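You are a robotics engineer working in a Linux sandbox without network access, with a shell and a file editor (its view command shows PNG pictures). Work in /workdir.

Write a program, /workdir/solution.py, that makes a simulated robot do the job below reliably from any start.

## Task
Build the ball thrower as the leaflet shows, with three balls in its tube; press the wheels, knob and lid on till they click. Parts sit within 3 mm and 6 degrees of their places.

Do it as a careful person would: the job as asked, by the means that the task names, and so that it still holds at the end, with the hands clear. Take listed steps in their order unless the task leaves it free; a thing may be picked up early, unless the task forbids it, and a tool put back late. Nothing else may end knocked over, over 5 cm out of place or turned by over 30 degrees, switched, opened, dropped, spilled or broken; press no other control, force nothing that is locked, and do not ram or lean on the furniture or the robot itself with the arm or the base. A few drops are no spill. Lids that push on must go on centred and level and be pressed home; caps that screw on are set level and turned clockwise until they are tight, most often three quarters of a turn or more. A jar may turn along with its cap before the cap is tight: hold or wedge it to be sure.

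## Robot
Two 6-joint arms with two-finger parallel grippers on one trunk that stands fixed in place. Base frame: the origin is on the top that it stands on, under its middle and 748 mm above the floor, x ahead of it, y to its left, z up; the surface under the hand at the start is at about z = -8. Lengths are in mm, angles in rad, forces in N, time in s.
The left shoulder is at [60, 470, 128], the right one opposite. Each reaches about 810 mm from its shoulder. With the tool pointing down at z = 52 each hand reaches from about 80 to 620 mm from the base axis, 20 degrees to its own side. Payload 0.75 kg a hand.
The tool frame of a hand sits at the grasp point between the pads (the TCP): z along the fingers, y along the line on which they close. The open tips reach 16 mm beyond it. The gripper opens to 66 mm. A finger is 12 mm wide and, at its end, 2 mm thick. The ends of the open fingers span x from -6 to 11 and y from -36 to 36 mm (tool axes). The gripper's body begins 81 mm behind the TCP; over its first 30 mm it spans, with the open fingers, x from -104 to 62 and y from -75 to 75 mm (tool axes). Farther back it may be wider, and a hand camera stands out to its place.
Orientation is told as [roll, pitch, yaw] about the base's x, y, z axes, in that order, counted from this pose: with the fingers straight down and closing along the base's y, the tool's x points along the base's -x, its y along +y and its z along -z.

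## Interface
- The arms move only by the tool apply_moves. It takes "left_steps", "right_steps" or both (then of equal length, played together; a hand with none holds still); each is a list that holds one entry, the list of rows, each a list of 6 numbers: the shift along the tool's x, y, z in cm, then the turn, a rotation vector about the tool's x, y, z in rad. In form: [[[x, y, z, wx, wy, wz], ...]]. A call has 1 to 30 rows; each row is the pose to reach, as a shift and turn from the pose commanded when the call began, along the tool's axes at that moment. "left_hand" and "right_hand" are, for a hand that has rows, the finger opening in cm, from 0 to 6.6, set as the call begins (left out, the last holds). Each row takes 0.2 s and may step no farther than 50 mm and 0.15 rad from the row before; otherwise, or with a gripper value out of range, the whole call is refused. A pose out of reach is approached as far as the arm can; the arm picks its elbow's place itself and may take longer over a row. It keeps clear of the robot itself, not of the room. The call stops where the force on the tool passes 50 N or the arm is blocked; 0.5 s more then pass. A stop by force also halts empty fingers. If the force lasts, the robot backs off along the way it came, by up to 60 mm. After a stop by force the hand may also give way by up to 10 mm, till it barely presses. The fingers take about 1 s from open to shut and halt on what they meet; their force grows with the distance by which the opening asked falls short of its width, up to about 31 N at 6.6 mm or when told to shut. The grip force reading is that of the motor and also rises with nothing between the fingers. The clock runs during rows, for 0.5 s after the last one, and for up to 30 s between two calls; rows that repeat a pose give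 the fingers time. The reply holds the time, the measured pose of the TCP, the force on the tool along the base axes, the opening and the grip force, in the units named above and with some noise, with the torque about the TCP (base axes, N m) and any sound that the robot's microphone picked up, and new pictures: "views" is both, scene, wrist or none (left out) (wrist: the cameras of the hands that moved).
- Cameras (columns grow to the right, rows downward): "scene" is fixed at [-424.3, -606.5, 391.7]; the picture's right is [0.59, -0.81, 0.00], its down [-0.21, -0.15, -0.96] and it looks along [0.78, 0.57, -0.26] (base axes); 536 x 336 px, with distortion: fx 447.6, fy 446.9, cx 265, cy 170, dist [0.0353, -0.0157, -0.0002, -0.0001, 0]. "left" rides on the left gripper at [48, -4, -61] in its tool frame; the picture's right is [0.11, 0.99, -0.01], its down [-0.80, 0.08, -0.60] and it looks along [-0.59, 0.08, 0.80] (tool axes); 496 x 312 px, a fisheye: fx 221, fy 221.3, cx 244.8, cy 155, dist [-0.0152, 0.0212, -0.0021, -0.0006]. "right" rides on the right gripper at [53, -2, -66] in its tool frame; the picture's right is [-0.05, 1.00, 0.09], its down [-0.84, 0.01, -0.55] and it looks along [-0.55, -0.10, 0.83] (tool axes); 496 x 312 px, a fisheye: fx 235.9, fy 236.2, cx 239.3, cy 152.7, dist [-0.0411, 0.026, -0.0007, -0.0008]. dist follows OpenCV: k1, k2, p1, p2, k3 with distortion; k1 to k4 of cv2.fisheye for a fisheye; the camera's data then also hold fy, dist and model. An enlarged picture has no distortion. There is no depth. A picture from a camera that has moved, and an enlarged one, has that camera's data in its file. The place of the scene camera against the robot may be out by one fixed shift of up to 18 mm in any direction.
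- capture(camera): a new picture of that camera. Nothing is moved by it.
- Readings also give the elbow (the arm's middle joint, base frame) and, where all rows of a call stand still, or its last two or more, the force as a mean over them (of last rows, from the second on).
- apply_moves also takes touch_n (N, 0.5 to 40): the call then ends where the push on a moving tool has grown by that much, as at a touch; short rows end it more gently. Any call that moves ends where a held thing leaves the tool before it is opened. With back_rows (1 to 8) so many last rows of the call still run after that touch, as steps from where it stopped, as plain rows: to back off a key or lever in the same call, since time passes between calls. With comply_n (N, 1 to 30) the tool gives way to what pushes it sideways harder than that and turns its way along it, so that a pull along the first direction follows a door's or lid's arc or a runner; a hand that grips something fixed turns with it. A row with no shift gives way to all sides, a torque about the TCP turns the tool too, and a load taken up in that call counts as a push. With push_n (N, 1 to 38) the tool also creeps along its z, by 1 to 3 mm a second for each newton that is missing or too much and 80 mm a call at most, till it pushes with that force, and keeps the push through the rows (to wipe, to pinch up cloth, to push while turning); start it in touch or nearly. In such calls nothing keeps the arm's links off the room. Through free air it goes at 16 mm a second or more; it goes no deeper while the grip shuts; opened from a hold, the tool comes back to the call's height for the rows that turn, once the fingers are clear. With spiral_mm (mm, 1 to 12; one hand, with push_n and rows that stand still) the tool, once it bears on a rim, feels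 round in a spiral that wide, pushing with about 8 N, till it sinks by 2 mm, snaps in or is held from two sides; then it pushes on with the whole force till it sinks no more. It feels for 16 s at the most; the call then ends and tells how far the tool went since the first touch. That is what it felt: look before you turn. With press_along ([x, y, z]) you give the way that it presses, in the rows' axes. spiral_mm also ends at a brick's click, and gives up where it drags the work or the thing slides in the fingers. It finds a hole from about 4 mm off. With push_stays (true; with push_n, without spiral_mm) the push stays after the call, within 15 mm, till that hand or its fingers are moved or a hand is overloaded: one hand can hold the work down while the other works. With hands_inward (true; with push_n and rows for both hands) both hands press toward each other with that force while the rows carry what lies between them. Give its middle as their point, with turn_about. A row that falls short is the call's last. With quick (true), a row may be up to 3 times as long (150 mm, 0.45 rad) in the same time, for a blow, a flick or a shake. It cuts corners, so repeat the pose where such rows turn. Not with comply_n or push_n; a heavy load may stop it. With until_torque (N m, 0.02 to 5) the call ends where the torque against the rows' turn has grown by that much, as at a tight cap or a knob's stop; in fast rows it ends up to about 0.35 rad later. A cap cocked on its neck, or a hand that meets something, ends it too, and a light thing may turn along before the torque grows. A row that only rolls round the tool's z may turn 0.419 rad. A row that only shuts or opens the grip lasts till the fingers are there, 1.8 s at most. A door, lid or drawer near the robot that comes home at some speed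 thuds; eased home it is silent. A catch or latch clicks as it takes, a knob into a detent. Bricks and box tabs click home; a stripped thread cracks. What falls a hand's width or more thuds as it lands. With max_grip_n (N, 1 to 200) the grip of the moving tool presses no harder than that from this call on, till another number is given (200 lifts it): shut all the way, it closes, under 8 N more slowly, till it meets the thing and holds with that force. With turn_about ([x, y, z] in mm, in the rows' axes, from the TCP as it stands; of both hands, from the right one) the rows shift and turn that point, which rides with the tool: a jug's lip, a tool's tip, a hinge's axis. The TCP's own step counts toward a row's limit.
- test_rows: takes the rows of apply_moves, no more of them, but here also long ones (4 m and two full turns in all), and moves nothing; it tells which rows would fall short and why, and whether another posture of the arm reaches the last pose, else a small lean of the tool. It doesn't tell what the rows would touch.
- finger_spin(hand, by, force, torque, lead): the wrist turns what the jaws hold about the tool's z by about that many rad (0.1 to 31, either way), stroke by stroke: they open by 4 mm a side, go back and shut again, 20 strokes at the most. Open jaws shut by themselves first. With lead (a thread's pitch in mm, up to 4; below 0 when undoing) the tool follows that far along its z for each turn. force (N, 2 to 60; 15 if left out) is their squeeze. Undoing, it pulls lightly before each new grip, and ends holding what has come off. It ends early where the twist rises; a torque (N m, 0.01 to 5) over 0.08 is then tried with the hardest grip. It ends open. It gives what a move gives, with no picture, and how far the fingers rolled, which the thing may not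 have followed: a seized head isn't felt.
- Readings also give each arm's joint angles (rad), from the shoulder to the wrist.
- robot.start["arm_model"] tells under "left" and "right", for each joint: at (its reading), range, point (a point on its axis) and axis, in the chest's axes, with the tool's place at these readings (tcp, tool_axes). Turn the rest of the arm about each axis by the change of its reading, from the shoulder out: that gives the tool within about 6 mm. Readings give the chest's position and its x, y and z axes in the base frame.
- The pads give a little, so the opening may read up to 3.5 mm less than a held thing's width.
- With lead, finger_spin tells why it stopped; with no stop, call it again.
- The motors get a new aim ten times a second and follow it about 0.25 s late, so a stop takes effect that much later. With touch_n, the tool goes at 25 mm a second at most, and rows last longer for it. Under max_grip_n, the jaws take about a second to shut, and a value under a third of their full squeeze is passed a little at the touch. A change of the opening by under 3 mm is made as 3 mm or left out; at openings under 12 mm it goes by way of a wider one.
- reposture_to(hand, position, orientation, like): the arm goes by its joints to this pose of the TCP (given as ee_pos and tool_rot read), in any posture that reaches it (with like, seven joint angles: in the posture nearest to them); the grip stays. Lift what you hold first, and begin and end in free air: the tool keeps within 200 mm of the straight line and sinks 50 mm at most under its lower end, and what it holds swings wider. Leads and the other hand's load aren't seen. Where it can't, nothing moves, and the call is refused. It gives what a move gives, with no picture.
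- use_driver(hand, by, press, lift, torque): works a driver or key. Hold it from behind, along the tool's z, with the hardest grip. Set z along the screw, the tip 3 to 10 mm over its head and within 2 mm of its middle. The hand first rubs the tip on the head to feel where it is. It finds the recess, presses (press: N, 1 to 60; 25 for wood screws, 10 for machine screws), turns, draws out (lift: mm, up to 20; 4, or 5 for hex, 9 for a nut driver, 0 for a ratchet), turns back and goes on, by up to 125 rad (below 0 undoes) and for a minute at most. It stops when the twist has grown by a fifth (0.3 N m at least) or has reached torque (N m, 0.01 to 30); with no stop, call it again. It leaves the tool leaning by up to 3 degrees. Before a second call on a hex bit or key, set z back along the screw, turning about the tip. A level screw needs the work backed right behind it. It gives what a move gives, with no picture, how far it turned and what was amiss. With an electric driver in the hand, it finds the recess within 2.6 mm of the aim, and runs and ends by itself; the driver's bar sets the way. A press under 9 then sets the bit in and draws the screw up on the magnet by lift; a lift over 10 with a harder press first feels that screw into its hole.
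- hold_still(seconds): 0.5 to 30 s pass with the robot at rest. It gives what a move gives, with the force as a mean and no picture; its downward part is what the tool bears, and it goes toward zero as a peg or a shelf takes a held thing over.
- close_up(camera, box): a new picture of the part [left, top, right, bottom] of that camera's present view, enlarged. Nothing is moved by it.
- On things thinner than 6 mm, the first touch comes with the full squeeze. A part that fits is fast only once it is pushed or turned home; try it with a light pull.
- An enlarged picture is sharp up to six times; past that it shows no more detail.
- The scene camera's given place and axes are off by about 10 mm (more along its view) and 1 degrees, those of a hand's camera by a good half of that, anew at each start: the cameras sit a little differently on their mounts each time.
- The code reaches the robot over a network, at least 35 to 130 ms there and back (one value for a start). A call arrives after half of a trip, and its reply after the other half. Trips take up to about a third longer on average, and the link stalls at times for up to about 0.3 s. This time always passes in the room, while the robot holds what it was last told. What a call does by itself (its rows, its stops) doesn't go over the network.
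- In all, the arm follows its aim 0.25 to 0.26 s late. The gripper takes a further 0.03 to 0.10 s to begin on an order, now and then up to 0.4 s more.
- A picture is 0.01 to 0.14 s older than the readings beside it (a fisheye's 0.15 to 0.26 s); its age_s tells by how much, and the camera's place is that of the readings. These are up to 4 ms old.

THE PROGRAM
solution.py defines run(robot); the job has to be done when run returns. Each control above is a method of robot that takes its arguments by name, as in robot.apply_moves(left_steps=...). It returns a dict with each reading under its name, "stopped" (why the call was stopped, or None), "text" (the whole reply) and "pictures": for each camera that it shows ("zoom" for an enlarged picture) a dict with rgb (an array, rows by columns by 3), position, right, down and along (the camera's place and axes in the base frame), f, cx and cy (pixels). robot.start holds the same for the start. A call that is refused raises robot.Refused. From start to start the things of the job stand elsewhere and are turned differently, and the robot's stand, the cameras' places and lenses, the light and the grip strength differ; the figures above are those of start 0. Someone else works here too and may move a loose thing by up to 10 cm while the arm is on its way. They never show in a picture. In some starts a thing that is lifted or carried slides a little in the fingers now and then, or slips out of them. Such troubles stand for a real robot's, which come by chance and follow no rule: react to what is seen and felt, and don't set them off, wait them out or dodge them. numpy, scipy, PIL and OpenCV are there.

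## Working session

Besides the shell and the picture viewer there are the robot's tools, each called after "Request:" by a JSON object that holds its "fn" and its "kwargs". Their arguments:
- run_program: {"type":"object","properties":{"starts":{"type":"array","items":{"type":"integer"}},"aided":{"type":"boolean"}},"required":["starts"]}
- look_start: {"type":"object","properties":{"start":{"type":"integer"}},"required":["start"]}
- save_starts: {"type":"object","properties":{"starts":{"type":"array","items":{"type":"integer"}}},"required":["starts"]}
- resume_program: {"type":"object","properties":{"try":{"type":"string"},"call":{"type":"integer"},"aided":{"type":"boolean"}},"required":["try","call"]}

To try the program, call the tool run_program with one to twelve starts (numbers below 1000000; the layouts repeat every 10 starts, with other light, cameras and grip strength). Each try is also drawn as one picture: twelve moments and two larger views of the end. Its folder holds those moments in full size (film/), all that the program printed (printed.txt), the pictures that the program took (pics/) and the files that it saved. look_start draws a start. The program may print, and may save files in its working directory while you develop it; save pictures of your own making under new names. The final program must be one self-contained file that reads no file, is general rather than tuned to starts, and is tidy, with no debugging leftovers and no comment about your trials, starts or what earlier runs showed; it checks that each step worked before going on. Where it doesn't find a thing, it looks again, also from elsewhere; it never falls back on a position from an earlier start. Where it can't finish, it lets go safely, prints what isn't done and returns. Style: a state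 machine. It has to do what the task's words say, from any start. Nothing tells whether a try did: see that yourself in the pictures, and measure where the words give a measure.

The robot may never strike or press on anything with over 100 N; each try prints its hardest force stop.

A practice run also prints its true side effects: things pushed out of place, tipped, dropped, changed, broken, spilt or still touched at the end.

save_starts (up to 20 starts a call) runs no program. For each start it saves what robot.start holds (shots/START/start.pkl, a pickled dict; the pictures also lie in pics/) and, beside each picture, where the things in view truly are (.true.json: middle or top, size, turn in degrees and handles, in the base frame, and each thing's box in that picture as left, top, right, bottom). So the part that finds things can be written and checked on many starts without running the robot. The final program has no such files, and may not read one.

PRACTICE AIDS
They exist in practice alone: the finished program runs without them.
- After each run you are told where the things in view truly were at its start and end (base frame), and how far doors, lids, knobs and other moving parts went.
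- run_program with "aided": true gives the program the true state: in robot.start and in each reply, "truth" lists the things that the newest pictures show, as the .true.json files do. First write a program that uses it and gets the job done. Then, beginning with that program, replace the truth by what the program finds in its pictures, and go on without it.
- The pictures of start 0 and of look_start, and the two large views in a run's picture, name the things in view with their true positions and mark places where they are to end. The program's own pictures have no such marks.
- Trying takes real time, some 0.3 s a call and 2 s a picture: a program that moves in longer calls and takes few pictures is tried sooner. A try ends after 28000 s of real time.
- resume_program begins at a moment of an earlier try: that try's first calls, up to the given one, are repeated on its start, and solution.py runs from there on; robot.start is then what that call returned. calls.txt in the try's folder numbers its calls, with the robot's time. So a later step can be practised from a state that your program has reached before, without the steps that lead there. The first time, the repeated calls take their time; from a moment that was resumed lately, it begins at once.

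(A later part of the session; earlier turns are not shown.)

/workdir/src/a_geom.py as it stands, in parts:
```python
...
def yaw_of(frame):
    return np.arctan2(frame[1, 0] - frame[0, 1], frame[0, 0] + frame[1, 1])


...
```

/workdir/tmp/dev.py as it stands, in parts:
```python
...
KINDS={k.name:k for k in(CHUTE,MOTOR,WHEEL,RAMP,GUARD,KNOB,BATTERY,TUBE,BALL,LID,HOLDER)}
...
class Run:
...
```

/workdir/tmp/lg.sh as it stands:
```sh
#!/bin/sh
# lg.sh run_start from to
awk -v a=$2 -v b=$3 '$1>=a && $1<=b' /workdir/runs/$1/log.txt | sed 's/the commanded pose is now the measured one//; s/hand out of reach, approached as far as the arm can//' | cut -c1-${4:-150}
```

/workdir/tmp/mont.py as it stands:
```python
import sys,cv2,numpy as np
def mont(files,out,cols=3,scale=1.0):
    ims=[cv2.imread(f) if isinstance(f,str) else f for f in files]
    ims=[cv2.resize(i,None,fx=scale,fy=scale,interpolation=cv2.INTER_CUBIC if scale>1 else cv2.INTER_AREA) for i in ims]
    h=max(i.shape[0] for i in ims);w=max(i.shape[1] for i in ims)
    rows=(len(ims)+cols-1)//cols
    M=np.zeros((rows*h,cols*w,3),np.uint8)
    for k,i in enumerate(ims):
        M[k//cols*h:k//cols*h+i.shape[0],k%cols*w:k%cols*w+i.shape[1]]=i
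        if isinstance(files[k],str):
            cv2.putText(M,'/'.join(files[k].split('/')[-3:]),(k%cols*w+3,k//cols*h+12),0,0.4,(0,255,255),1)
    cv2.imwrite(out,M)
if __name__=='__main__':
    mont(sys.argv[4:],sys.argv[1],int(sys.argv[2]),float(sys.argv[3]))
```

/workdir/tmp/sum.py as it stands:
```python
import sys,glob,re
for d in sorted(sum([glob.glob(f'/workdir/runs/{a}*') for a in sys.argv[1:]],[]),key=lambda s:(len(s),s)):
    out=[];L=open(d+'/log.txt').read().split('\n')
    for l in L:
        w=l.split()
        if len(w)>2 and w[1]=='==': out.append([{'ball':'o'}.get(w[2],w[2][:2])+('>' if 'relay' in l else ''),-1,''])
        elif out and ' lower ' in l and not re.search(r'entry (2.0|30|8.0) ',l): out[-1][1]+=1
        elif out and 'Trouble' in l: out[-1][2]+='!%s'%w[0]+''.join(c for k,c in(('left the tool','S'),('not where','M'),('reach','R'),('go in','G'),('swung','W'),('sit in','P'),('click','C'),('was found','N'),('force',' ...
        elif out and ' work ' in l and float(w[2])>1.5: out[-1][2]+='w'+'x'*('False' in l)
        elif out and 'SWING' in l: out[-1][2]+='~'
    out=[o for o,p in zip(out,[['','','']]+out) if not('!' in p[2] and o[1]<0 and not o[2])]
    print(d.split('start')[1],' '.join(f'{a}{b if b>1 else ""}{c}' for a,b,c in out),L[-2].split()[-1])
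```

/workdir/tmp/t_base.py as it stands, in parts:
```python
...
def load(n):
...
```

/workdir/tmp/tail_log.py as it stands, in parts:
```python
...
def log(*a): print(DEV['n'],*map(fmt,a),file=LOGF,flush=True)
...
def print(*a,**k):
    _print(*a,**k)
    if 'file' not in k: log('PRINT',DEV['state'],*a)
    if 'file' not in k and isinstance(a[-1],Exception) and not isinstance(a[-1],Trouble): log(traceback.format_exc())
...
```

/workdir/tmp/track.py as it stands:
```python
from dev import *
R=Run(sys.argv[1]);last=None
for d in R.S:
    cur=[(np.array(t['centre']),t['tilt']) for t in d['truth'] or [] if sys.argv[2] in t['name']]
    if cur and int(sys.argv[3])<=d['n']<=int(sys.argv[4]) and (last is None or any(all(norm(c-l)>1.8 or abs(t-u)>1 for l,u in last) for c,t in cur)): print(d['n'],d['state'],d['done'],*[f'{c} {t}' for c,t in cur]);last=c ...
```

Request:
{"fn": "run_program", "kwargs": {"starts": [40,41,42,43,44,45,46,47,48,49], "aided": true}}

```text
start 40: the program ran to its end; ended at 1881 s after 1622 calls; force stops 0; side effects: none; picture: runs/016_start40/film.png
truly, at the start (base frame, mm): thrower base middle [305.0, 43.0, 60.0], turned -91.0 degrees; white ball chute middle [82.0, 229.0, 13.0], turned -42.0 degrees; wheel motor middle [155.0, -180.0, 24.0], turned -113.0 degrees; wheel motor middle [172.0, -280.0, 24.0], turned -99.0 degrees; orange ramp middle [189.0, 434.0, 21.0], turned 17.0 degrees; red wheel guard middle [493.0, -216.0, 39.0], turned -19.0 degrees; battery pack middle [387.0, -252.0, 20.0], turned -168.0 degrees; clear feed tube middle [263.0, 400.0, 62.0], turned -96.0 degrees; yellow practice ball middle [414.0, 379.0, 22.0], turned 27.0 degrees; yellow practice ball middle [405.0, 338.0, 24.0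], turned 119.0 degrees; yellow practice ball middle [382.0, 274.0, 24.0], turned -115.0 degrees; green throwing wheel middle [273.0, -229.0, 2.0], turned -109.0 degrees; green throwing wheel middle [392.0, -186.0, 2.0], turned -106.0 degrees; white speed knob middle [171.0, 237.0, 3.0], turned -53.0 degrees; blue tube lid middle [247.0, 286.0, 2.0], turned -75.0 degrees; leaflet middle [563.0, 123.0, 117.0], turned -96.0 degrees
truly, at the end (base frame, mm): thrower base middle [305.0, 43.0, 60.0], turned -91.0 degrees; white ball chute middle [305.0, 33.0, 45.0], turned -91.0 degrees; wheel motor middle [254.0, 1.0, 56.0], turned -9.0 degrees; wheel motor middle [355.0, -1.0, 56.0], turned -161.0 degrees; orange ramp middle [303.0, -66.0, 53.0], turned -91.0 degrees; red wheel guard middle [304.0, 0.0, 71.0], turned 89.0 degrees; battery pack middle [233.0, 140.0, 52.0], turned 89.0 degrees; clear feed tube middle [307.0, 136.0, 177.0], turned -143.0 degrees; yellow practice ball middle [309.0, 136.0, 214.0], turned -43.0 degrees; yellow practice ball middle [306.0, 136.0, 171.0], turned 147.0 degrees; yellow practice ball middle [309.0, 136.0, 129.0], turned -97.0 degrees; green throwing wheel middle [355.0, -1.0, 81.0], turned -96.0 degrees; green throwing wheel middle [254.0, 1.0, 81.0], turned -167.0 degrees; white speed knob middle [233.0, 66.0, 39.0], turned 64.0 degrees; blue tube lid middle [307.0, 136.0, 242.0], turned -151.0 degrees; ball holder middle [404.0, 338.0, -1.0], turned -110.0 degrees
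Trouble: the fingers did not get round the ramp
Trouble: the ball is not where it was
The ball thrower is built.

start 41: the program ran to its end; ended at 1700 s after 1334 calls; force stops 0; side effects: none; picture: runs/016_start41/film.png
truly, at the start (base frame, mm): thrower base middle [342.0, 44.0, 62.0], turned -88.0 degrees; white ball chute middle [174.0, 281.0, 16.0], turned -94.0 degrees; wheel motor middle [184.0, -56.0, 27.0], turned -82.0 degrees; wheel motor middle [199.0, -125.0, 27.0], turned -107.0 degrees; orange ramp middle [458.0, -252.0, 24.0], turned -96.0 degrees; red wheel guard middle [543.0, -209.0, 42.0], turned -2.0 degrees; clear feed tube middle [261.0, 419.0, 64.0], turned -107.0 degrees; yellow practice ball middle [386.0, 379.0, 28.0], turned -98.0 degrees; yellow practice ball middle [376.0, 310.0, 28.0], turned -101.0 degrees; yellow practice ball middle [367.0, 241.0, 28.0], turned 136.0 degrees; green throwing wheel middle [316.0, -179.0, 5.0], turned -124.0 degrees; green throwing wheel middle [390.0, -149.0, 5.0], turned -76.0 degrees; white speed knob middle [280.0, 263.0, 6.0], turned -99.0 degrees; blue tube lid middle [285.0, 329.0, 6.0], turned -93.0 degrees; ball holder middle [376.0, 310.0, 3.0], turned -98.0 degrees; leaflet middle [566.0, 166.0, 135.0], turned -85.0 degrees
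truly, at the end (base frame, mm): thrower base middle [342.0, 44.0, 62.0], turned -88.0 degrees; white ball chute middle [342.0, 34.0, 48.0], turned -88.0 degrees; wheel motor middle [392.0, 3.0, 59.0], turned -80.0 degrees; wheel motor middle [294.0, 1.0, 59.0], turned 14.0 degrees; orange ramp middle [345.0, -62.0, 56.0], turned -88.0 degrees; red wheel guard middle [343.0, 2.0, 73.0], turned -88.0 degrees; battery pack middle [266.0, 136.0, 55.0], turned 92.0 degrees; clear feed tube middle [339.0, 136.0, 177.0], turned -135.0 degrees; yellow practice ball middle [340.0, 137.0, 214.0], turned -86.0 degrees; yellow practice ball middle [340.0, 135.0, 172.0], turned -73.0 degrees; yellow practice ball middle [338.0, 136.0, 130.0], turned 160.0 degrees; green throwing wheel middle [392.0, 3.0, 83.0], turned 75.0 degrees; green throwing wheel middle [294.0, 1.0, 83.0], turned 31.0 degrees; white speed knob middle [270.0, 63.0, 42.0], turned -79.0 degrees; blue tube lid middle [339.0, 136.0, 241.0], turned -168.0 degrees; ball holder middle [377.0, 311.0, 3.0], turned -98.0 degrees
Trouble: the motor is not where it was
The ball thrower is built.

start 42: the program ran to its end; ended at 1444 s after 1093 calls; force stops 0; side effects: none; picture: runs/016_start42/film.png
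truly, at the start (base frame, mm): thrower base middle [319.0, 36.0, 58.0], turned -95.0 degrees; white ball chute middle [118.0, 221.0, 16.0], turned -92.0 degrees; wheel motor middle [271.0, 410.0, 26.0], turned -74.0 degrees; wheel motor middle [194.0, -258.0, 26.0], turned -91.0 degrees; orange ramp middle [316.0, -275.0, 23.0], turned -106.0 degrees; red wheel guard middle [427.0, -271.0, 39.0], turned 15.0 degrees; battery pack middle [192.0, -167.0, 22.0], turned -68.0 degrees; clear feed tube middle [357.0, 355.0, 59.0], turned -119.0 degrees; yellow practice ball middle [476.0, 339.0, 26.0], turned 75.0 degrees; yellow practice ball middle [465.0, 271.0, 26.0], turned -99.0 degrees; yellow practice ball middle [454.0, 204.0, 26.0], turned -149.0 degrees; green throwing wheel middle [260.0, -203.0, 6.0], turned -106.0 degrees; green throwing wheel middle [339.0, -218.0, 6.0], turned -106.0 degrees; white speed knob middle [252.0, 221.0, 7.0], turned -112.0 degrees; blue tube lid middle [314.0, 273.0, 6.0], turned -70.0 degrees; ball holder middle [465.0, 271.0, 4.0], turned -99.0 degrees
truly, at the end (base frame, mm): thrower base middle [319.0, 36.0, 58.0], turned -95.0 degrees; white ball chute middle [319.0, 26.0, 45.0], turned 85.0 degrees; wheel motor middle [271.0, 2.0, 55.0], turned -108.0 degrees; wheel motor middle [361.0, -6.0, 55.0], turned -157.0 degrees; orange ramp middle [311.0, -61.0, 52.0], turned -95.0 degrees; red wheel guard middle [315.0, -3.0, 68.0], turned -95.0 degrees; battery pack middle [261.0, 126.0, 51.0], turned 85.0 degrees; clear feed tube middle [327.0, 119.0, 162.0], turned -153.0 degrees; yellow practice ball middle [328.0, 118.0, 195.0], turned 22.0 degrees; yellow practice ball middle [327.0, 118.0, 119.0], turned -142.0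 degrees; yellow practice ball middle [326.0, 120.0, 157.0], turned -163.0 degrees; green throwing wheel middle [361.0, -6.0, 77.0], turned 114.0 degrees; green throwing wheel middle [271.0, 2.0, 77.0], turned -141.0 degrees; white speed knob middle [256.0, 60.0, 40.0], turned -103.0 degrees; blue tube lid middle [327.0, 119.0, 220.0], turned -76.0 degrees; ball holder middle [464.0, 268.0, 4.0], turned -99.0 degrees
Trouble: the motor is not where it was
The ball thrower is built.

start 43: the program ran to its end; ended at 1636 s after 1000 calls; force stops 0; side effects: none; picture: runs/016_start43/film.png
truly, at the start (base frame, mm): thrower base middle [292.0, 4.0, 53.0], turned -108.0 degrees; white ball chute middle [88.0, 235.0, 13.0], turned -44.0 degrees; wheel motor middle [91.0, -49.0, 23.0], turned -69.0 degrees; wheel motor middle [111.0, -222.0, 23.0], turned -111.0 degrees; orange ramp middle [373.0, -265.0, 20.0], turned -76.0 degrees; red wheel guard middle [436.0, -295.0, 35.0], turned -2.0 degrees; battery pack middle [112.0, 345.0, 19.0], turned -118.0 degrees; clear feed tube middle [200.0, 370.0, 55.0], turned -98.0 degrees; yellow practice ball middle [382.0, 368.0, 24.0], turned 24.0 degrees; yellow practice ball middle [363.0, 301.0, 24.0], turned 94.0 degrees; yellow practice ball middle [344.0, 234.0, 24.0], turned 176.0 degrees; green throwing wheel middle [205.0, -190.0, 3.0], turned -121.0 degrees; green throwing wheel middle [287.0, -228.0, 3.0], turned -139.0 degrees; white speed knob middle [211.0, 221.0, 4.0], turned -48.0 degrees; blue tube lid middle [244.0, 302.0, 3.0], turned -77.0 degrees; ball holder middle [363.0, 301.0, 2.0], turned -106.0 degrees
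truly, at the end (base frame, mm): thrower base middle [292.0, 4.0, 53.0], turned -108.0 degrees; white ball chute middle [289.0, -5.0, 41.0], turned 72.0 degrees; wheel motor middle [239.0, -17.0, 50.0], turned 138.0 degrees; wheel motor middle [322.0, -44.0, 50.0], turned 155.0 degrees; orange ramp middle [263.0, -85.0, 48.0], turned -108.0 degrees; red wheel guard middle [473.0, -316.0, 9.0], turned 179.0 degrees; battery pack middle [112.0, 345.0, 19.0], turned -118.0 degrees; clear feed tube middle [200.0, 370.0, 55.0], turned -98.0 degrees; yellow practice ball middle [382.0, 368.0, 24.0], turned 24.0 degrees; yellow practice ball middle [363.0, 301.0, 24.0], turned 94.0 degrees; yellow practice ball middle [344.0, 234.0, 24.0], turned 176.0 degrees; green throwing wheel middle [239.0, -17.0, 72.0], turned 163.0 degrees; green throwing wheel middle [322.0, -44.0, 72.0], turned -172.0 degrees; white speed knob middle [211.0, 221.0, 4.0], turned -48.0 degrees; blue tube lid middle [244.0, 302.0, 3.0], turned -77.0 degrees; ball holder middle [363.0, 301.0, 2.0], turned -106.0 degrees
Trouble: the left arm stopped: stopped in row 4 (left hand): the held thing left the tool; the commanded pose is now the measured one
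Trouble: the right arm stopped: stopped in row 5 (right hand): the held thing left the tool; the commanded pose is now the measured one
Trouble: no guard was found
Trouble: no guard was found
Trouble: no guard was found
Trouble: no guard was found
Trouble: no guard was found
Not done: guard, knob, battery, tube, ball, ball, ball, lid

start 44: the program ran to its end; ended at 1526 s after 1222 calls; force stops 0; side effects: none; picture: runs/016_start44/film.png
truly, at the start (base frame, mm): thrower base middle [374.0, 82.0, 57.0], turned -84.0 degrees; white ball chute middle [267.0, 309.0, 14.0], turned -99.0 degrees; wheel motor middle [165.0, -57.0, 24.0], turned -66.0 degrees; wheel motor middle [356.0, -214.0, 24.0], turned -66.0 degrees; orange ramp middle [162.0, 345.0, 21.0], turned -169.0 degrees; red wheel guard middle [485.0, -167.0, 38.0], turned 23.0 degrees; battery pack middle [433.0, -218.0, 20.0], turned -6.0 degrees; clear feed tube middle [255.0, 445.0, 59.0], turned -86.0 degrees; yellow practice ball middle [457.0, 481.0, 23.0], turned 22.0 degrees; yellow practice ball middle [440.0, 408.0, 23.0], turned 51.0 degrees; yellow practice ball middle [423.0, 335.0, 23.0], turned -69.0 degrees; green throwing wheel middle [295.0, -122.0, 3.0], turned -83.0 degrees; green throwing wheel middle [370.0, -120.0, 3.0], turned -83.0 degrees; white speed knob middle [343.0, 361.0, 4.0], turned -82.0 degrees; blue tube lid middle [357.0, 284.0, 3.0], turned -102.0 degrees; leaflet middle [635.0, 88.0, 118.0], turned -83.0 degrees
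truly, at the end (base frame, mm): thrower base middle [374.0, 82.0, 57.0], turned -84.0 degrees; white ball chute middle [375.0, 71.0, 44.0], turned -84.0 degrees; wheel motor middle [425.0, 46.0, 54.0], turned 14.0 degrees; wheel motor middle [331.0, 38.0, 54.0], turned -61.0 degrees; orange ramp middle [384.0, -20.0, 51.0], turned -84.0 degrees; red wheel guard middle [378.0, 43.0, 68.0], turned -84.0 degrees; battery pack middle [295.0, 165.0, 50.0], turned -84.0 degrees; clear feed tube middle [366.0, 170.0, 168.0], turned -125.0 degrees; yellow practice ball middle [366.0, 169.0, 203.0], turned -18.0 degrees; yellow practice ball middle [365.0, 169.0, 163.0], turned 60.0 degrees; yellow practice ball middle [366.0, 171.0, 123.0], turned -88.0 degrees; green throwing wheel middle [425.0, 46.0, 78.0], turned -34.0 degrees; green throwing wheel middle [331.0, 38.0, 78.0], turned -108.0 degrees; white speed knob middle [304.0, 95.0, 38.0], turned -121.0 degrees; blue tube lid middle [366.0, 170.0, 229.0], turned -80.0 degrees; ball holder middle [440.0, 407.0, 0.0], turned -103.0 degrees
The ball thrower is built.

start 45: the program ran to its end; ended at 1412 s after 1104 calls; force stops 0; side effects: none; picture: runs/016_start45/film.png
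truly, at the start (base frame, mm): thrower base middle [368.0, 1.0, 54.0], turned -91.0 degrees; white ball chute middle [100.0, 135.0, 14.0], turned -93.0 degrees; wheel motor middle [199.0, -110.0, 24.0], turned -79.0 degrees; wheel motor middle [129.0, -229.0, 24.0], turned -112.0 degrees; orange ramp middle [163.0, 358.0, 21.0], turned 165.0 degrees; red wheel guard middle [405.0, -261.0, 36.0], turned -13.0 degrees; battery pack middle [262.0, -256.0, 20.0], turned 8.0 degrees; clear feed tube middle [259.0, 337.0, 56.0], turned -113.0 degrees; yellow practice ball middle [488.0, 315.0, 23.0], turned -109.0 degrees; yellow practice ball middle [465.0, 247.0, 23.0], turned -109.0 degrees; yellow practice ball middle [442.0, 179.0, 23.0], turned -50.0 degrees; green throwing wheel middle [152.0, -177.0, 4.0], turned -74.0 degrees; green throwing wheel middle [326.0, -193.0, 4.0], turned -65.0 degrees; white speed knob middle [184.0, 129.0, 5.0], turned -68.0 degrees; blue tube lid middle [323.0, 317.0, 4.0], turned -131.0 degrees; leaflet middle [593.0, -53.0, 136.0], turned -92.0 degrees
truly, at the end (base frame, mm): thrower base middle [368.0, 1.0, 54.0], turned -91.0 degrees; white ball chute middle [369.0, -8.0, 42.0], turned 89.0 degrees; wheel motor middle [324.0, -35.0, 51.0], turned -155.0 degrees; wheel motor middle [412.0, -36.0, 51.0], turned 172.0 degrees; orange ramp middle [367.0, -93.0, 49.0], turned -91.0 degrees; red wheel guard middle [367.0, -36.0, 64.0], turned -91.0 degrees; battery pack middle [305.0, 86.0, 48.0], turned 89.0 degrees; clear feed tube middle [370.0, 83.0, 156.0], turned -128.0 degrees; yellow practice ball middle [370.0, 84.0, 114.0], turned -5.0 degrees; yellow practice ball middle [371.0, 84.0, 188.0], turned 9.0 degrees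; yellow practice ball middle [370.0, 82.0, 151.0], turned 127.0 degrees; green throwing wheel middle [412.0, -36.0, 73.0], turned -103.0 degrees; green throwing wheel middle [324.0, -35.0, 73.0], turned -80.0 degrees; white speed knob middle [306.0, 21.0, 37.0], turned -83.0 degrees; blue tube lid middle [370.0, 83.0, 212.0], turned -101.0 degrees; ball holder middle [464.0, 247.0, 2.0], turned -109.0 degrees
The ball thrower is built.

start 46: the program ran to its end; ended at 2073 s after 1414 calls; force stops 0; side effects: bt ball0 broken; bt ball1 broken; bt ball2 broken; picture: runs/016_start46/film.png
truly, at the start (base frame, mm): thrower base middle [259.0, 22.0, 58.0], turned -89.0 degrees; white ball chute middle [186.0, 290.0, 16.0], turned -85.0 degrees; wheel motor middle [199.0, -140.0, 27.0], turned -118.0 degrees; wheel motor middle [66.0, -117.0, 27.0], turned -143.0 degrees; orange ramp middle [355.0, -255.0, 24.0], turned -70.0 degrees; red wheel guard middle [493.0, -188.0, 39.0], turned -40.0 degrees; battery pack middle [228.0, 399.0, 23.0], turned -60.0 degrees; clear feed tube middle [291.0, 381.0, 60.0], turned -72.0 degrees; yellow practice ball middle [400.0, 407.0, 27.0], turned -98.0 degrees; yellow practice ball middle [389.0, 334.0, 27.0], turned 172.0 degrees; yellow practice ball middle [379.0, 261.0, 27.0], turned -65.0 degrees; green throwing wheel middle [270.0, -173.0, 6.0], turned -111.0 degrees; green throwing wheel middle [360.0, -190.0, 6.0], turned -107.0 degrees; white speed knob middle [286.0, 225.0, 7.0], turned -102.0 degrees; blue tube lid middle [264.0, 295.0, 7.0], turned -95.0 degrees; ball holder middle [389.0, 334.0, 4.0], turned -98.0 degrees
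truly, at the end (base frame, mm): thrower base middle [259.0, 22.0, 58.0], turned -89.0 degrees; white ball chute middle [258.0, 13.0, 45.0], turned -89.0 degrees; wheel motor middle [214.0, -16.0, 55.0], turned -29.0 degrees; wheel motor middle [304.0, -15.0, 55.0], turned 126.0 degrees; orange ramp middle [260.0, -75.0, 52.0], turned -89.0 degrees; red wheel guard middle [259.0, -16.0, 68.0], turned -89.0 degrees; battery pack middle [190.0, 108.0, 51.0], turned -89.0 degrees; clear feed tube middle [258.0, 106.0, 164.0], turned -117.0 degrees; yellow practice ball middle [407.0, 421.0, 18.0], turned -100.0 degrees; yellow practice ball middle [396.0, 348.0, 19.0], turned 175.0 degrees; yellow practice ball middle [385.0, 275.0, 19.0], turned -34.0 degrees; green throwing wheel middle [304.0, -15.0, 77.0], turned -111.0 degrees; green throwing wheel middle [214.0, -16.0, 77.0], turned 148.0 degrees; blue tube lid middle [264.0, 295.0, 7.0], turned -95.0 degrees; ball holder middle [396.0, 348.0, 4.0], turned -99.0 degrees
Trouble: the wheel is not where it was
Trouble: the ball is not in the fingers
Trouble: the ball is not in the fingers
Trouble: the ball is not in the fingers
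Trouble: the fingers missed the ball
Trouble: the ball is not in the fingers
Trouble: the fingers missed the ball
Not done: ball, ball, ball, lid

start 47: the program ran to its end; ended at 1321 s after 940 calls; force stops 0; side effects: none; picture: runs/016_start47/film.png
truly, at the start (base frame, mm): thrower base middle [361.0, 104.0, 63.0], turned -90.0 degrees; white ball chute middle [213.0, 353.0, 19.0], turned -59.0 degrees; wheel motor middle [151.0, 49.0, 30.0], turned -107.0 degrees; wheel motor middle [313.0, -209.0, 30.0], turned -128.0 degrees; orange ramp middle [418.0, -176.0, 27.0], turned -64.0 degrees; red wheel guard middle [497.0, -137.0, 43.0], turned 11.0 degrees; battery pack middle [269.0, 500.0, 26.0], turned -126.0 degrees; clear feed tube middle [304.0, 423.0, 65.0], turned -106.0 degrees; yellow practice ball middle [397.0, 452.0, 29.0], turned -74.0 degrees; yellow practice ball middle [418.0, 382.0, 29.0], turned -101.0 degrees; yellow practice ball middle [438.0, 312.0, 29.0], turned -119.0 degrees; green throwing wheel middle [320.0, -120.0, 8.0], turned -80.0 degrees; green throwing wheel middle [394.0, -92.0, 8.0], turned -79.0 degrees; white speed knob middle [335.0, 281.0, 9.0], turned -79.0 degrees; blue tube lid middle [301.0, 338.0, 9.0], turned -80.0 degrees; ball holder middle [418.0, 382.0, 6.0], turned -74.0 degrees
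truly, at the end (base frame, mm): thrower base middle [361.0, 104.0, 63.0], turned -90.0 degrees; white ball chute middle [362.0, 93.0, 49.0], turned 90.0 degrees; wheel motor middle [408.0, 63.0, 60.0], turned -35.0 degrees; wheel motor middle [314.0, 64.0, 60.0], turned 140.0 degrees; orange ramp middle [361.0, 1.0, 57.0], turned -91.0 degrees; red wheel guard middle [362.0, 63.0, 73.0], turned -90.0 degrees; battery pack middle [292.0, 194.0, 56.0], turned -90.0 degrees; clear feed tube middle [362.0, 192.0, 173.0], turned -136.0 degrees; yellow practice ball middle [362.0, 193.0, 208.0], turned -128.0 degrees; yellow practice ball middle [362.0, 193.0, 128.0], turned -136.0 degrees; yellow practice ball middle [362.0, 191.0, 168.0], turned -165.0 degrees; green throwing wheel middle [408.0, 63.0, 83.0], turned -51.0 degrees; green throwing wheel middle [314.0, 64.0, 83.0], turned -65.0 degrees; white speed knob middle [293.0, 124.0, 44.0], turned 131.0 degrees; blue tube lid middle [362.0, 192.0, 235.0], turned -96.0 degrees; ball holder middle [417.0, 382.0, 6.0], turned -74.0 degrees
The ball thrower is built.

start 48: the program ran to its end; ended at 1318 s after 966 calls; force stops 0; side effects: none; picture: runs/016_start48/film.png
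truly, at the start (base frame, mm): thrower base middle [270.0, 40.0, 61.0], turned -97.0 degrees; white ball chute middle [282.0, 326.0, 15.0], turned -86.0 degrees; wheel motor middle [163.0, -167.0, 26.0], turned -112.0 degrees; wheel motor middle [328.0, -238.0, 26.0], turned -120.0 degrees; orange ramp middle [202.0, -246.0, 23.0], turned 79.0 degrees; red wheel guard middle [444.0, -228.0, 40.0], turned 2.0 degrees; battery pack middle [147.0, 275.0, 22.0], turned -94.0 degrees; clear feed tube middle [378.0, 395.0, 63.0], turned -104.0 degrees; yellow practice ball middle [463.0, 259.0, 25.0], turned -95.0 degrees; yellow practice ball middle [457.0, 186.0, 25.0], turned -95.0 degrees; green throwing wheel middle [249.0, -146.0, 5.0], turned -84.0 degrees; green throwing wheel middle [382.0, -176.0, 5.0], turned -91.0 degrees; white speed knob middle [368.0, 234.0, 6.0], turned -125.0 degrees; blue tube lid middle [354.0, 308.0, 5.0], turned -90.0 degrees; ball holder middle [463.0, 259.0, 1.0], turned -95.0 degrees; leaflet middle [610.0, -2.0, 126.0], turned -90.0 degrees
truly, at the end (base frame, mm): thrower base middle [270.0, 40.0, 61.0], turned -97.0 degrees; white ball chute middle [269.0, 29.0, 47.0], turned 83.0 degrees; wheel motor middle [217.0, 4.0, 58.0], turned -15.0 degrees; wheel motor middle [314.0, -7.0, 58.0], turned -172.0 degrees; orange ramp middle [257.0, -66.0, 54.0], turned -97.0 degrees; red wheel guard middle [265.0, -2.0, 72.0], turned -97.0 degrees; battery pack middle [209.0, 141.0, 53.0], turned -97.0 degrees; clear feed tube middle [281.0, 131.0, 175.0], turned -141.0 degrees; yellow practice ball middle [282.0, 130.0, 170.0], turned -124.0 degrees; yellow practice ball middle [279.0, 131.0, 211.0], turned -110.0 degrees; yellow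 practice ball middle [279.0, 132.0, 128.0], turned -98.0 degrees; green throwing wheel middle [314.0, -7.0, 82.0], turned -167.0 degrees; green throwing wheel middle [217.0, 4.0, 82.0], turned -83.0 degrees; white speed knob middle [202.0, 69.0, 41.0], turned 50.0 degrees; blue tube lid middle [281.0, 131.0, 238.0], turned -111.0 degrees; ball holder middle [463.0, 260.0, 1.0], turned -95.0 degrees
The ball thrower is built.

start 49: the program ran to its end; ended at 1183 s after 929 calls; force stops 0; side effects: none; picture: runs/016_start49/film.png
truly, at the start (base frame, mm): thrower base middle [316.0, 47.0, 58.0], turned -98.0 degrees; white ball chute middle [177.0, 274.0, 15.0], turned -125.0 degrees; wheel motor middle [113.0, -68.0, 25.0], turned -98.0 degrees; wheel motor middle [99.0, -159.0, 25.0], turned -67.0 degrees; orange ramp middle [328.0, -200.0, 22.0], turned -58.0 degrees; red wheel guard middle [484.0, -119.0, 39.0], turned 10.0 degrees; battery pack middle [209.0, 417.0, 21.0], turned -87.0 degrees; clear feed tube middle [301.0, 422.0, 60.0], turned -111.0 degrees; yellow practice ball middle [422.0, 424.0, 26.0], turned -51.0 degrees; yellow practice ball middle [436.0, 357.0, 26.0], turned -78.0 degrees; yellow practice ball middle [450.0, 291.0, 26.0], turned 167.0 degrees; green throwing wheel middle [246.0, -129.0, 4.0], turned -77.0 degrees; green throwing wheel middle [378.0, -147.0, 4.0], turned -108.0 degrees; white speed knob middle [234.0, 253.0, 5.0], turned -104.0 degrees; blue tube lid middle [278.0, 350.0, 5.0], turned -67.0 degrees; ball holder middle [436.0, 357.0, 2.0], turned -78.0 degrees
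truly, at the end (base frame, mm): thrower base middle [316.0, 47.0, 58.0], turned -98.0 degrees; white ball chute middle [314.0, 37.0, 45.0], turned -97.0 degrees; wheel motor middle [357.0, 1.0, 55.0], turned -14.0 degrees; wheel motor middle [264.0, 13.0, 55.0], turned 30.0 degrees; orange ramp middle [303.0, -53.0, 52.0], turned -97.0 degrees; red wheel guard middle [311.0, 8.0, 69.0], turned -98.0 degrees; battery pack middle [259.0, 144.0, 51.0], turned -97.0 degrees; clear feed tube middle [327.0, 133.0, 167.0], turned -149.0 degrees; yellow practice ball middle [326.0, 132.0, 202.0], turned -103.0 degrees; yellow practice ball middle [326.0, 133.0, 123.0], turned -104.0 degrees; yellow practice ball middle [329.0, 132.0, 162.0], turned 146.0 degrees; green throwing wheel middle [357.0, 1.0, 78.0], turned -144.0 degrees; green throwing wheel middle [264.0, 13.0, 78.0], turned -161.0 degrees; white speed knob middle [252.0, 75.0, 39.0], turned -111.0 degrees; blue tube lid middle [327.0, 133.0, 228.0], turned -44.0 degrees; ball holder middle [435.0, 356.0, 2.0], turned -78.0 degrees
The ball thrower is built.
```

```bash
cd /workdir; python3 tmp/sum.py 016; cd tmp; python3 - <<'E'
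from dev import *
for n in sorted(glob.glob('/workdir/runs/01[56]_*')):
    S,st=pickle.load(open(n+'/log.pkl','rb'))
    o=[(d['n'],d['opening']) for d in S if d['held'] is not None and any(me and k=='ball' for k,f,me in d['loose'])]
    print(n[-2:],'dia %.1f'%(40*S[-1]['scale']),[x[1] for x in o][:9])
E
cd ..; grep -n 'ball' runs/016_start46/log.txt | grep -v SURVEY | head -12 | cut -c1-140; tail -3 runs/016_start46/calls.txt | cut -c1-200
```

```text
40 ch mo mo wh wh tu> ra> ra!705 ra4 gu kn ba> ba> ba tu o o o!1399M o li 1934
41 ch mo!134M mo mo wh wh ra5 gu25~ kn ba> ba tu o o o li 1819
42 ch2 mo2 mo!209M mo wh wh ra gu kn ba> ba tu o o o li 1586
43 ch!96S ch mo2 mo4 wh wh ra> ra gu!658S gu!728N gu!796N gu!862N gu!930N gu!998N 1640
44 ch mo mo wh wh ra> ra gu kn ba> ba~~ tu o o o li19 1756
45 ch mo mo wh wh2 ra> ra> ra gu kn ba tu o o o li 1536
46 ch mo mo wh!258M wh wh ra8 gu2 kn ba tu o!864 o!977 o!1089 o!1198 o!1300 o!1410 2050
47 ch mo mo wh2 wh ra gu2 kn ba~ tu o o o li 1442
48 ch4 mo mo wh wh ra2 gu3 kn ba~ tu o o o li 1436
49 ch mo mo2 wh wh ra gu kn ba~~ tu o o o li 1306
30 dia 42.7 [36.4, 36.4, 36.4, 36.4, 36.4, 36.4, 36.4, 36.4, 36.4]
31 dia 42.0 [35.6, 35.6, 35.6, 35.6, 35.6, 35.6, 35.6, 35.6, 35.6]
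32 dia 38.1 [32.9, 32.9, 32.9, 33.2, 33.2, 33.2, 32.9, 32.9, 32.9]
33 dia 36.9 []
34 dia 40.2 [33.4, 33.4, 33.4, 33.4, 33.4, 33.4, 33.4, 33.4, 33.4]
35 dia 37.0 [29.9, 29.6, 29.6, 29.9, 29.6, 29.6]
36 dia 38.1 [33.9, 33.9, 33.9, 33.9, 33.9, 33.9, 34.0, 34.0, 34.0]
37 dia 40.2 []
38 dia 41.3 [34.8, 34.8, 34.8, 35.1, 35.1, 35.1, 35.1, 35.1, 35.1]
39 dia 39.8 []
40 dia 42.6 [36.0, 36.0, 36.0, 36.0, 36.0, 36.0, 36.2, 36.2, 36.2]
41 dia 42.0 [35.3, 35.3, 35.3, 35.3, 35.3, 35.3, 35.3, 35.3, 35.3]
42 dia 38.1 [32.3, 32.3, 32.3, 31.9, 31.9, 31.9, 32.3, 32.3, 32.3]
43 dia 37.0 []
44 dia 40.2 [33.3, 33.3, 33.3, 33.3, 33.3, 33.3, 33.3, 33.3, 33.3]
45 dia 37.1 [30.3, 30.3, 30.3, 30.3, 30.3, 30.3, 30.3, 30.3, 30.3]
46 dia 38.2 [20.0, 20.0, 21.8, 22.9, 22.9]
47 dia 40.2 [34.1, 34.1, 34.1, 34.1, 34.1, 34.1, 34.1, 34.1, 34.1]
48 dia 41.4 [38.0, 38.0, 38.0, 38.0, 38.0, 38.0, 38.0, 38.0, 38.0]
49 dia 39.7 [35.7, 35.7, 35.7, 35.7, 35.7, 35.7, 36.0, 36.0, 36.0]
193:838 == ball left  lean 0.12 t 1223
194:842   fit ball [.2 .9 2.1] [.0 .0 -.0] 1.00 35 agree 0.78
195:845   fit ball [.3 -.2 -.3] [-.0 -.0 .0] 1.00 45 agree 0.85
198:864 PRINT grasp Trouble: the ball is not in the fingers
199:866   MOVED yellow practice ball [385 336 103] tilt 1 from [389 334 27]
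202:880   MOVED ball holder [394 349 4.0] tilt 0 from [389 334 4.0]
203:882 == ball left relay [393 332 5.5] lean 0.11 t 1280
206:950 == ball left  lean 0.12 t 1400
207:955   fit ball [.9 .5 1.9] [.0 -.0 -.0] 1.00 37 agree 0.74 [6.0 .7 -.6] 1
208:958   fit ball [-.1 -.1 -.3] [-.0 .0 .0] 1.00 45 agree 0.81
211:977 PRINT grasp Trouble: the ball is not in the fingers
212:979   MOVED yellow practice ball [403 420 107] tilt 0 from [405 421 27]
1412 2067.1 s apply_moves
1413 2068.7 s apply_moves
1414 2072.5 s apply_moves
```

```bash
cd /workdir && grep -n -B12 -A3 'right arm stopped' runs/016_start43/log.txt | cut -d- -f2- | cut -c1-150 | head -24; grep -B8 -A1 'Trouble' runs/016_start40/log.txt | grep -v SURVEY | cut -c1-130
```

```text
619   lower [.5 -.3 -.8 -2.8] entry 7.9 F 7.2
621   fit ramp [.0 -.0 .0] [-.0 -.3 .0] 0.88 106 agree 0.81 [2.6 -.2 -.5] 0
621   fit base [-.7 -.1 -3.6] [.2 -31 1.0] 0.81 120 
621   work 1.0 True above -.9 [-.7 -.1 6.3]
621  SEATED ramp tool [-.1 -.5 .9] base [-.1 .5 -.9] [5.0 -2.8 -2.4]
627   fit base [1.0 .1 -.3] [.3 3.4 .2] 0.84 261  [2.6 -.2 -.5] 0
627   fit ramp [.2 -.5 .4] [-3.0 -3.5 .3] 1.00 72 agree 0.80
628 == guard right  lean 0.00 t 941
632   fit guard [.1 -.1 .2] [.1 .7 3.3] 0.97 62 agree 0.87
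653   lower [.8 -.5 .2 -4.5] entry 15.5 F 1.6
657   fit guard [-1.1 .3 -.2] [1.5 -1.7 .8] 0.88 73 agree 0.80 [2.1 1.0 -.2] 0
658   TEXT seat ['stopped in row 5 (right hand): the held thing left the tool; the commanded pose is now the measured one']
126:658 PRINT seat Trouble: the right arm stopped: stopped in row 5 (right hand): the held thing left the tool; the commanded pose is now the measured
659   MOVED red wheel guard [473 -316 9.0] tilt 90 from [436 -295 35]
661 == guard right  lean 0.00 t 974
728 SURVEY 0.925 [292 6.8 -5.1] ball[344 236 23] ball[363 303 23] ball[381 371 23] holder[364 307 .5] lid[244 304 2.9] battery[111 345 18.3] tube[199 
662   fit ramp [1.0 .1 .1] [5.2 17.0 -.2] 0.84 80 agree 0.86 [3.8 -1.3 .8] 0
668   lower [1.9 -2.7 29 3.4] entry 30 F 6.5
675   crowding inf [132 -108 59]
675 == ramp right  lean 0.00 t 786
682   fit ramp [3.4 3.6 1.1] [.4 -5.4 -29] 0.46 38 agree 0.53 [3.3 .6 3.1] 0
685   fit ramp [2.1 2.4 .2] [2.3 3.7 31] 0.34 32 agree 0.50
688   fit ramp [.5 .3 .1] [.7 2.9 .4] 0.33 31 agree 0.50
705   lower [-.1 2.1 8.3 -2.1] entry 38 F 15.2
705 PRINT grasp Trouble: the fingers did not get round the ramp
706 == ramp right  lean 0.00 t 819
--
1377   fit ball [-.0 -.0 -.0] [-.0 .0 .0] 0.45 21 agree 0.84 [2.6 5.7 -.4] 1
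1377   fit base [.3 -.0 -.4] [-.2 -4.8 -1.3] 0.80 115 
1388   lower [-.3 1.5 1.1 2.4] entry 6.4 F 2.2
1388  SEATED ball tool [1.4 .5 -1.3] base [-1.6 -.3 1.1] [2.4 -.4 2.4]
1394   fit base [.1 .3 .0] [-2.7 2.9 2.5] 0.81 116  [4.0 5.4 1.2] 1
1394   fit ball [1.8 -.6 1.8] [-.1 -.1 .0] 0.94 17 agree 0.73
1395 == ball left  lean 0.12 t 1666
1399   fit ball [5.6 -4.2 .1] [-.0 -.0 .0] 0.18 7 agree 0.10
1399 PRINT approach Trouble: the ball is not where it was
1400 == ball left  lean 0.12 t 1673
```

```bash
cd /workdir/tmp; python3 - <<'E'
from dev import *
import collections
D=collections.defaultdict(list)
for n in sorted(glob.glob('/workdir/runs/01[56]_*')):
    S,st=pickle.load(open(n+'/log.pkl','rb'))
    for d in S:
        if d['held'] is not None and d['state']=='grasp':
            k=[KINDS[k] for k,f,me in d['loose'] if me][0];w=np.abs(d['held'][1,:3]).round()@k.size*d['scale']
            D[k.name].append(w-d['opening'])
for k,v in D.items(): print(k,len(v),np.percentile(v,[0,10,50,90,100]))
E
cd ..; tmp/lg.sh 016_start40 575 690 130 | grep -v crowding; grep -A48 '== guard' runs/016_start41/log.txt | cut -c1-120 | grep -v 'fit base' | head -44
```

```text
chute 20 [0.31 0.37 0.74 1.09 1.24]
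motor 41 [1.77 1.83 2.04 2.24 2.38]
wheel 40 [0.67 1.15 1.34 1.64 1.81]
tube 19 [0.54 0.79 1.38 1.55 1.6 ]
ramp 29 [0.22 0.27 0.54 1.1  1.19]
guard 22 [0.3  0.67 0.88 1.9  3.91]
knob 19 [0.81 0.88 1.17 1.48 1.57]
battery 29 [0.11 0.41 0.66 0.97 1.17]
ball 52 [ 3.42  4.05  6.39  7.42 18.15]
lid 14 [0.71 0.85 1.18 1.5  1.54]
632 plan 14.2 2
632 == ramp left relay [132 -108 -5.8] lean 0.62 t 739
637   fit ramp [.5 -.9 -2.3] [-4.1 -2.1 -3.6] 0.94 49 agree 0.82 [2.6 3.4 .4] 0
640   fit ramp [-.4 -.1 -.2] [-6.1 -2.3 -7.5] 0.97 67 agree 0.85
658   lower [-1.1 -.7 -.2 2.6] entry 37 F .5
662   fit ramp [1.0 .1 .1] [5.2 17.0 -.2] 0.84 80 agree 0.86 [3.8 -1.3 .8] 0
668   lower [1.9 -2.7 29 3.4] entry 30 F 6.5
675 == ramp right  lean 0.00 t 786
682   fit ramp [3.4 3.6 1.1] [.4 -5.4 -29] 0.46 38 agree 0.53 [3.3 .6 3.1] 0
685   fit ramp [2.1 2.4 .2] [2.3 3.7 31] 0.34 32 agree 0.50
688   fit ramp [.5 .3 .1] [.7 2.9 .4] 0.33 31 agree 0.50
566 == guard right  lean 0.24 t 909
570   fit guard [.2 -.3 1.3] [2.3 .2 9.2] 1.00 69 agree 0.88
573   fit guard [-1.0 -.1 -.1] [-.4 2.4 -.4] 0.99 86 agree 0.87
587   lower [.9 -.7 1.4 -3.3] entry 16.7 F -.3
591   fit guard [.0 -.4 -.4] [8.5 -1.8 2.1] 0.93 89 agree 0.83 [1.0 -2.9 -2.4] 1
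595   fit guard [-.7 -.0 -2.8] [-.2 -.2 .0] 0.40 41 agree 0.81 [-3.5 -.9 -.2] 4
595   SWING [-5.3 -.0 3.9] [.3 -66 2.2] 0.98
598   fit guard [-.0 .0 -.0] [.0 .1 .0] 0.71 67 agree 0.87 [-1.0 -.3 -1.1] 1
610   lower [1.5 .1 10.6 .3] entry 11.0 F 6.2
616   lower [.5 -.1 10.4 -5.8] entry 11.0 F 6.8
623   lower [-.2 1.8 10.8 -4.0] entry 11.0 F 8.6
630   lower [.4 .2 10.6 -3.1] entry 11.0 F 6.4
634   fit guard [-.0 -.0 -.1] [-.1 .6 .1] 0.72 68 agree 0.87 [-.1 -1.2 -1.4] 1
646   lower [1.0 1.2 10.6 -7.9] entry 11.0 F 7.5
653   lower [.6 1.4 10.9 4.1] entry 11.0 F 4.1
656   lower [.7 .9 26 4.1] entry 11.0 F .5
659   lower [.5 .2 25 -5.4] entry 11.0 F .2
663   fit guard [-.0 -.0 -.1] [-.1 .2 -.1] 0.77 73 agree 0.87 [-.2 -.6 -.8] 1
675   lower [.6 1.3 10.5 2.6] entry 11.0 F 7.6
682   lower [.7 1.2 10.7 -1.5] entry 11.0 F 1.3
685   lower [1.3 .5 25 .3] entry 11.0 F .3
690   lower [.8 1.0 20 -.1] entry 11.0 F 1.3
694   fit guard [-.0 .0 -.1] [.0 -.1 .2] 0.77 73 agree 0.87 [.0 -1.7 -1.0] 1
706   lower [1.4 .9 10.5 -2.4] entry 11.0 F 7.3
713   lower [.8 1.5 10.6 -4.9] entry 11.0 F 3.6
720   lower [.4 .2 10.9 -2.3] entry 11.0 F 2.5
724   lower [2.4 -.6 23 -1.6] entry 11.0 F 1.0
728   fit guard [-.0 .0 -.1] [-.0 .0 -.9] 0.78 75 agree 0.86 [-.2 -1.8 -1.4] 1
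735   lower [1.1 -.2 10.3 2.4] entry 11.0 F 5.5
740   lower [1.2 .2 10.2 -3.9] entry 11.0 F 10.8
745   lower [-.0 .6 10.1 -4.5] entry 11.0 F 10.6
751   lower [1.4 -.7 10.3 -3.0] entry 11.0 F 7.2
755   fit guard [-.0 -.0 .0] [.1 -.1 .4] 0.78 75 agree 0.87 [.1 -1.4 -1.3] 0
762   lower [.4 .9 10.2 6.3] entry 11.0 F 11.0
767   lower [-.7 .8 10.3 -.4] entry 11.0 F 5.5
772   lower [-.9 .1 10.4 .4] entry 11.0 F 5.9
777   lower [.1 .5 10.2 3.5] entry 11.0 F 10.3
781   fit guard [-.0 -.0 -.2] [-.0 -.1 -.2] 0.69 67 agree 0.87 [-.3 -1.7 -1.6] 0
794   lower [.5 -.0 -1.1 -.6] entry 11.0 F 7.9
796   fit guard [-.0 -.0 -.2] [-.2 -.2 -.5] 0.53 54 agree 0.87 [-.7 -1.4 -.8] 0
```

```bash
cd /workdir; grep -A36 '== lid' runs/016_start44/log.txt | cut -c1-120; cd tmp; python3 track.py 016_start40 ramp 560 800
```

```text
1001 == lid left  lean 0.12 t 1346
1006   fit lid [-1.1 1.5 .3] [-.8 -.9 -.1] 0.96 49 agree 0.91
1009   fit lid [.5 -.3 -.7] [-1.1 .7 -.1] 0.82 56 agree 0.92
1022   lower [-.3 -.1 .4 -3.6] entry 14.7 F .6
1026   fit lid [.0 -.3 -.1] [-2.7 -2.1 -.0] 0.84 68 agree 0.89 [-1.8 -.7 -1.6] 0
1029   fit lid [-.1 -.0 .0] [-.1 .0 -.0] 0.86 61 agree 0.90 [-1.0 .0 -1.6] 0
1029   fit base [.0 2.0 1.0] [-6.8 -1.4 1.4] 0.77 118 
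1032   fit lid [.1 -.0 -.1] [-.0 .0 -.0] 0.83 58 agree 0.92 [-.8 -.3 -1.2] 0
1032   fit base [-.0 -.5 .5] [-.5 1.1 -1.0] 0.70 112 
1044   lower [.0 .1 14.5 -1.7] entry 15.1 F 8.6
1050   lower [.2 .1 14.5 .5] entry 15.1 F 8.8
1056   lower [1.3 1.4 14.0 6.8] entry 15.1 F 8.6
1062   lower [1.4 1.2 14.2 4.6] entry 15.1 F 6.4
1066   fit lid [-.0 .0 -.0] [-.0 .0 -.0] 0.86 60 agree 0.92 [-1.0 -.6 -1.0] 0
1066   fit base [-.4 .3 .6] [-.6 -1.3 .3] 0.71 112 
1078   lower [.8 .6 14.3 -3.9] entry 15.1 F 9.2
1084   lower [.8 1.1 14.2 -3.1] entry 15.1 F 8.5
1090   lower [2.0 1.1 13.6 5.5] entry 15.1 F 7.8
1096   lower [.5 .6 14.7 5.1] entry 15.1 F 10.3
1100   fit lid [-.0 .0 -.1] [.0 -.0 .0] 0.82 58 agree 0.92 [-.5 -.8 -1.9] 0
1100   fit base [.1 .4 .6] [-1.6 1.5 .6] 0.74 114 
1112   lower [-.2 -.2 14.8 -2.2] entry 15.1 F 7.5
1118   lower [.6 .8 14.5 -2.4] entry 15.1 F 8.4
1124   lower [1.0 .6 14.4 1.6] entry 15.1 F 6.6
1130   lower [-.3 -.1 14.8 -2.2] entry 15.1 F 8.5
1134   fit lid [-.0 .0 -.1] [.0 -.0 .0] 0.83 60 agree 0.92 [-.6 -.6 -1.0] 0
1134   fit base [-.5 -.7 .8] [-3.7 -.6 -1.4] 0.69 112 
1146   lower [1.1 -.2 14.3 -3.7] entry 15.1 F 9.4
1152   lower [.7 -.3 14.6 -2.2] entry 15.1 F 8.5
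1157   lower [.5 .7 14.8 3.8] entry 15.1 F 5.2
1163   lower [.4 .9 15.0 4.6] entry 15.1 F 9.3
1167   fit lid [.0 -.0 -.1] [.0 -.0 .0] 0.83 59 agree 0.92 [-.4 -.1 -1.2] 0
1167   fit base [-.0 .4 .9] [-2.7 .6 .8] 0.70 113 
1179   lower [.4 .4 14.5 2.3] entry 15.1 F 8.7
1184   lower [-.5 .5 15.1 .2] entry 15.1 F 5.5
1192   lower [1.2 .2 2.7 .2] entry 15.1 F 6.8
1194   fit lid [-.0 .0 -.0] [.0 -.0 .0] 0.85 60 agree 0.93 [-1.5 -.3 -1.0] 1
637 approach 5 [189. 434.  21.] 0
662 grasp 5 [190. 432.  51.] 0
682 approach 5 [ 137. -110.   21.] 0
```

```bash
cd /workdir; for k in lid guard ramp tube chute; do echo $k $(grep -h "SEATED $k" runs/016_*/log.txt | sed -E 's/.*tool (\[[^]]*\]).*/\1/'); done; tmp/lg.sh 016_start40 662 676 150; cd tmp; python3 - <<'E'
from dev import *
R=Run('016_start40')
ims=[cv2.resize(cv2.imread(f),None,fx=.5,fy=.5) for f in sorted(glob.glob(R.dir+'/d06[68]2*'))+sorted(glob.glob(R.dir+'/d0688*'))+sorted(glob.glob(R.dir+'/d07[789]*ramp*'))[:1]]
cv2.imwrite('m.png',np.vstack([np.hstack(ims[:2]),np.hstack(ims[2:4])]))
print([(d['n'],[t['yaw'] for t in d['truth'] if 'ramp' in t['name']],[round(np.degrees(yaw_of(f))) for k,f,me in d['loose'] if k=='ramp']) for d in R.S if 630<d['n']<700])
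E
```

```text
lid [.8 .2 -1.8] [.7 .2 -1.1] [-1.0 .5 -2.3] [.7 -3.9 -2.3] [-.7 .4 -1.4] [-1.0 -.0 -1.8] [.3 .3 -1.5] [-.2 .1 -.7]
guard [.4 .7 .9] [-2.2 -.1 1.3] [-.2 -.4 1.3] [.6 -.1 .8] [.7 -.4 .9] [-2.2 -.4 1.7] [.8 -1.2 .9] [.1 -.2 1.0] [-.6 -.1 1.0]
ramp [-.7 .7 .5] [1.5 -.7 .6] [-.2 -.4 .5] [-.1 -.5 .9] [-.9 .3 .8] [1.6 .4 .5] [3.4 -.1 .5] [.0 -.3 .1] [.4 .2 1.4] [-.4 -.4 1.0]
tube [-1.8 .1 1.0] [.1 .2 1.1] [-1.2 .4 1.4] [-.5 -.0 .9] [-1.5 -.3 1.2] [-1.5 .7 .8] [-1.7 .1 1.0] [1.0 .5 .9] [-.2 .2 1.3]
chute [-.3 .1 -.7] [-.6 -.4 .1] [.5 -.7 -1.1] [-.2 -.6 -.5] [-.9 .9 -.9] [.5 -.6 -.8] [-.8 -.3 -.7] [-.2 -.5 -.5] [-.3 -.4 -.4] [-.8 .6 -.8]
662   fit ramp [1.0 .1 .1] [5.2 17.0 -.2] 0.84 80 agree 0.86 [3.8 -1.3 .8] 0
668   lower [1.9 -2.7 29 3.4] entry 30 F 6.5
675   crowding inf [132 -108 59]
675 == ramp right  lean 0.00 t 786
[(637, [17.0], [17]), (640, [17.0], [17]), (662, [18.0], [18]), (682, [120.0], [120]), (685, [120.0], [122]), (688, [120.0], [120])]
```

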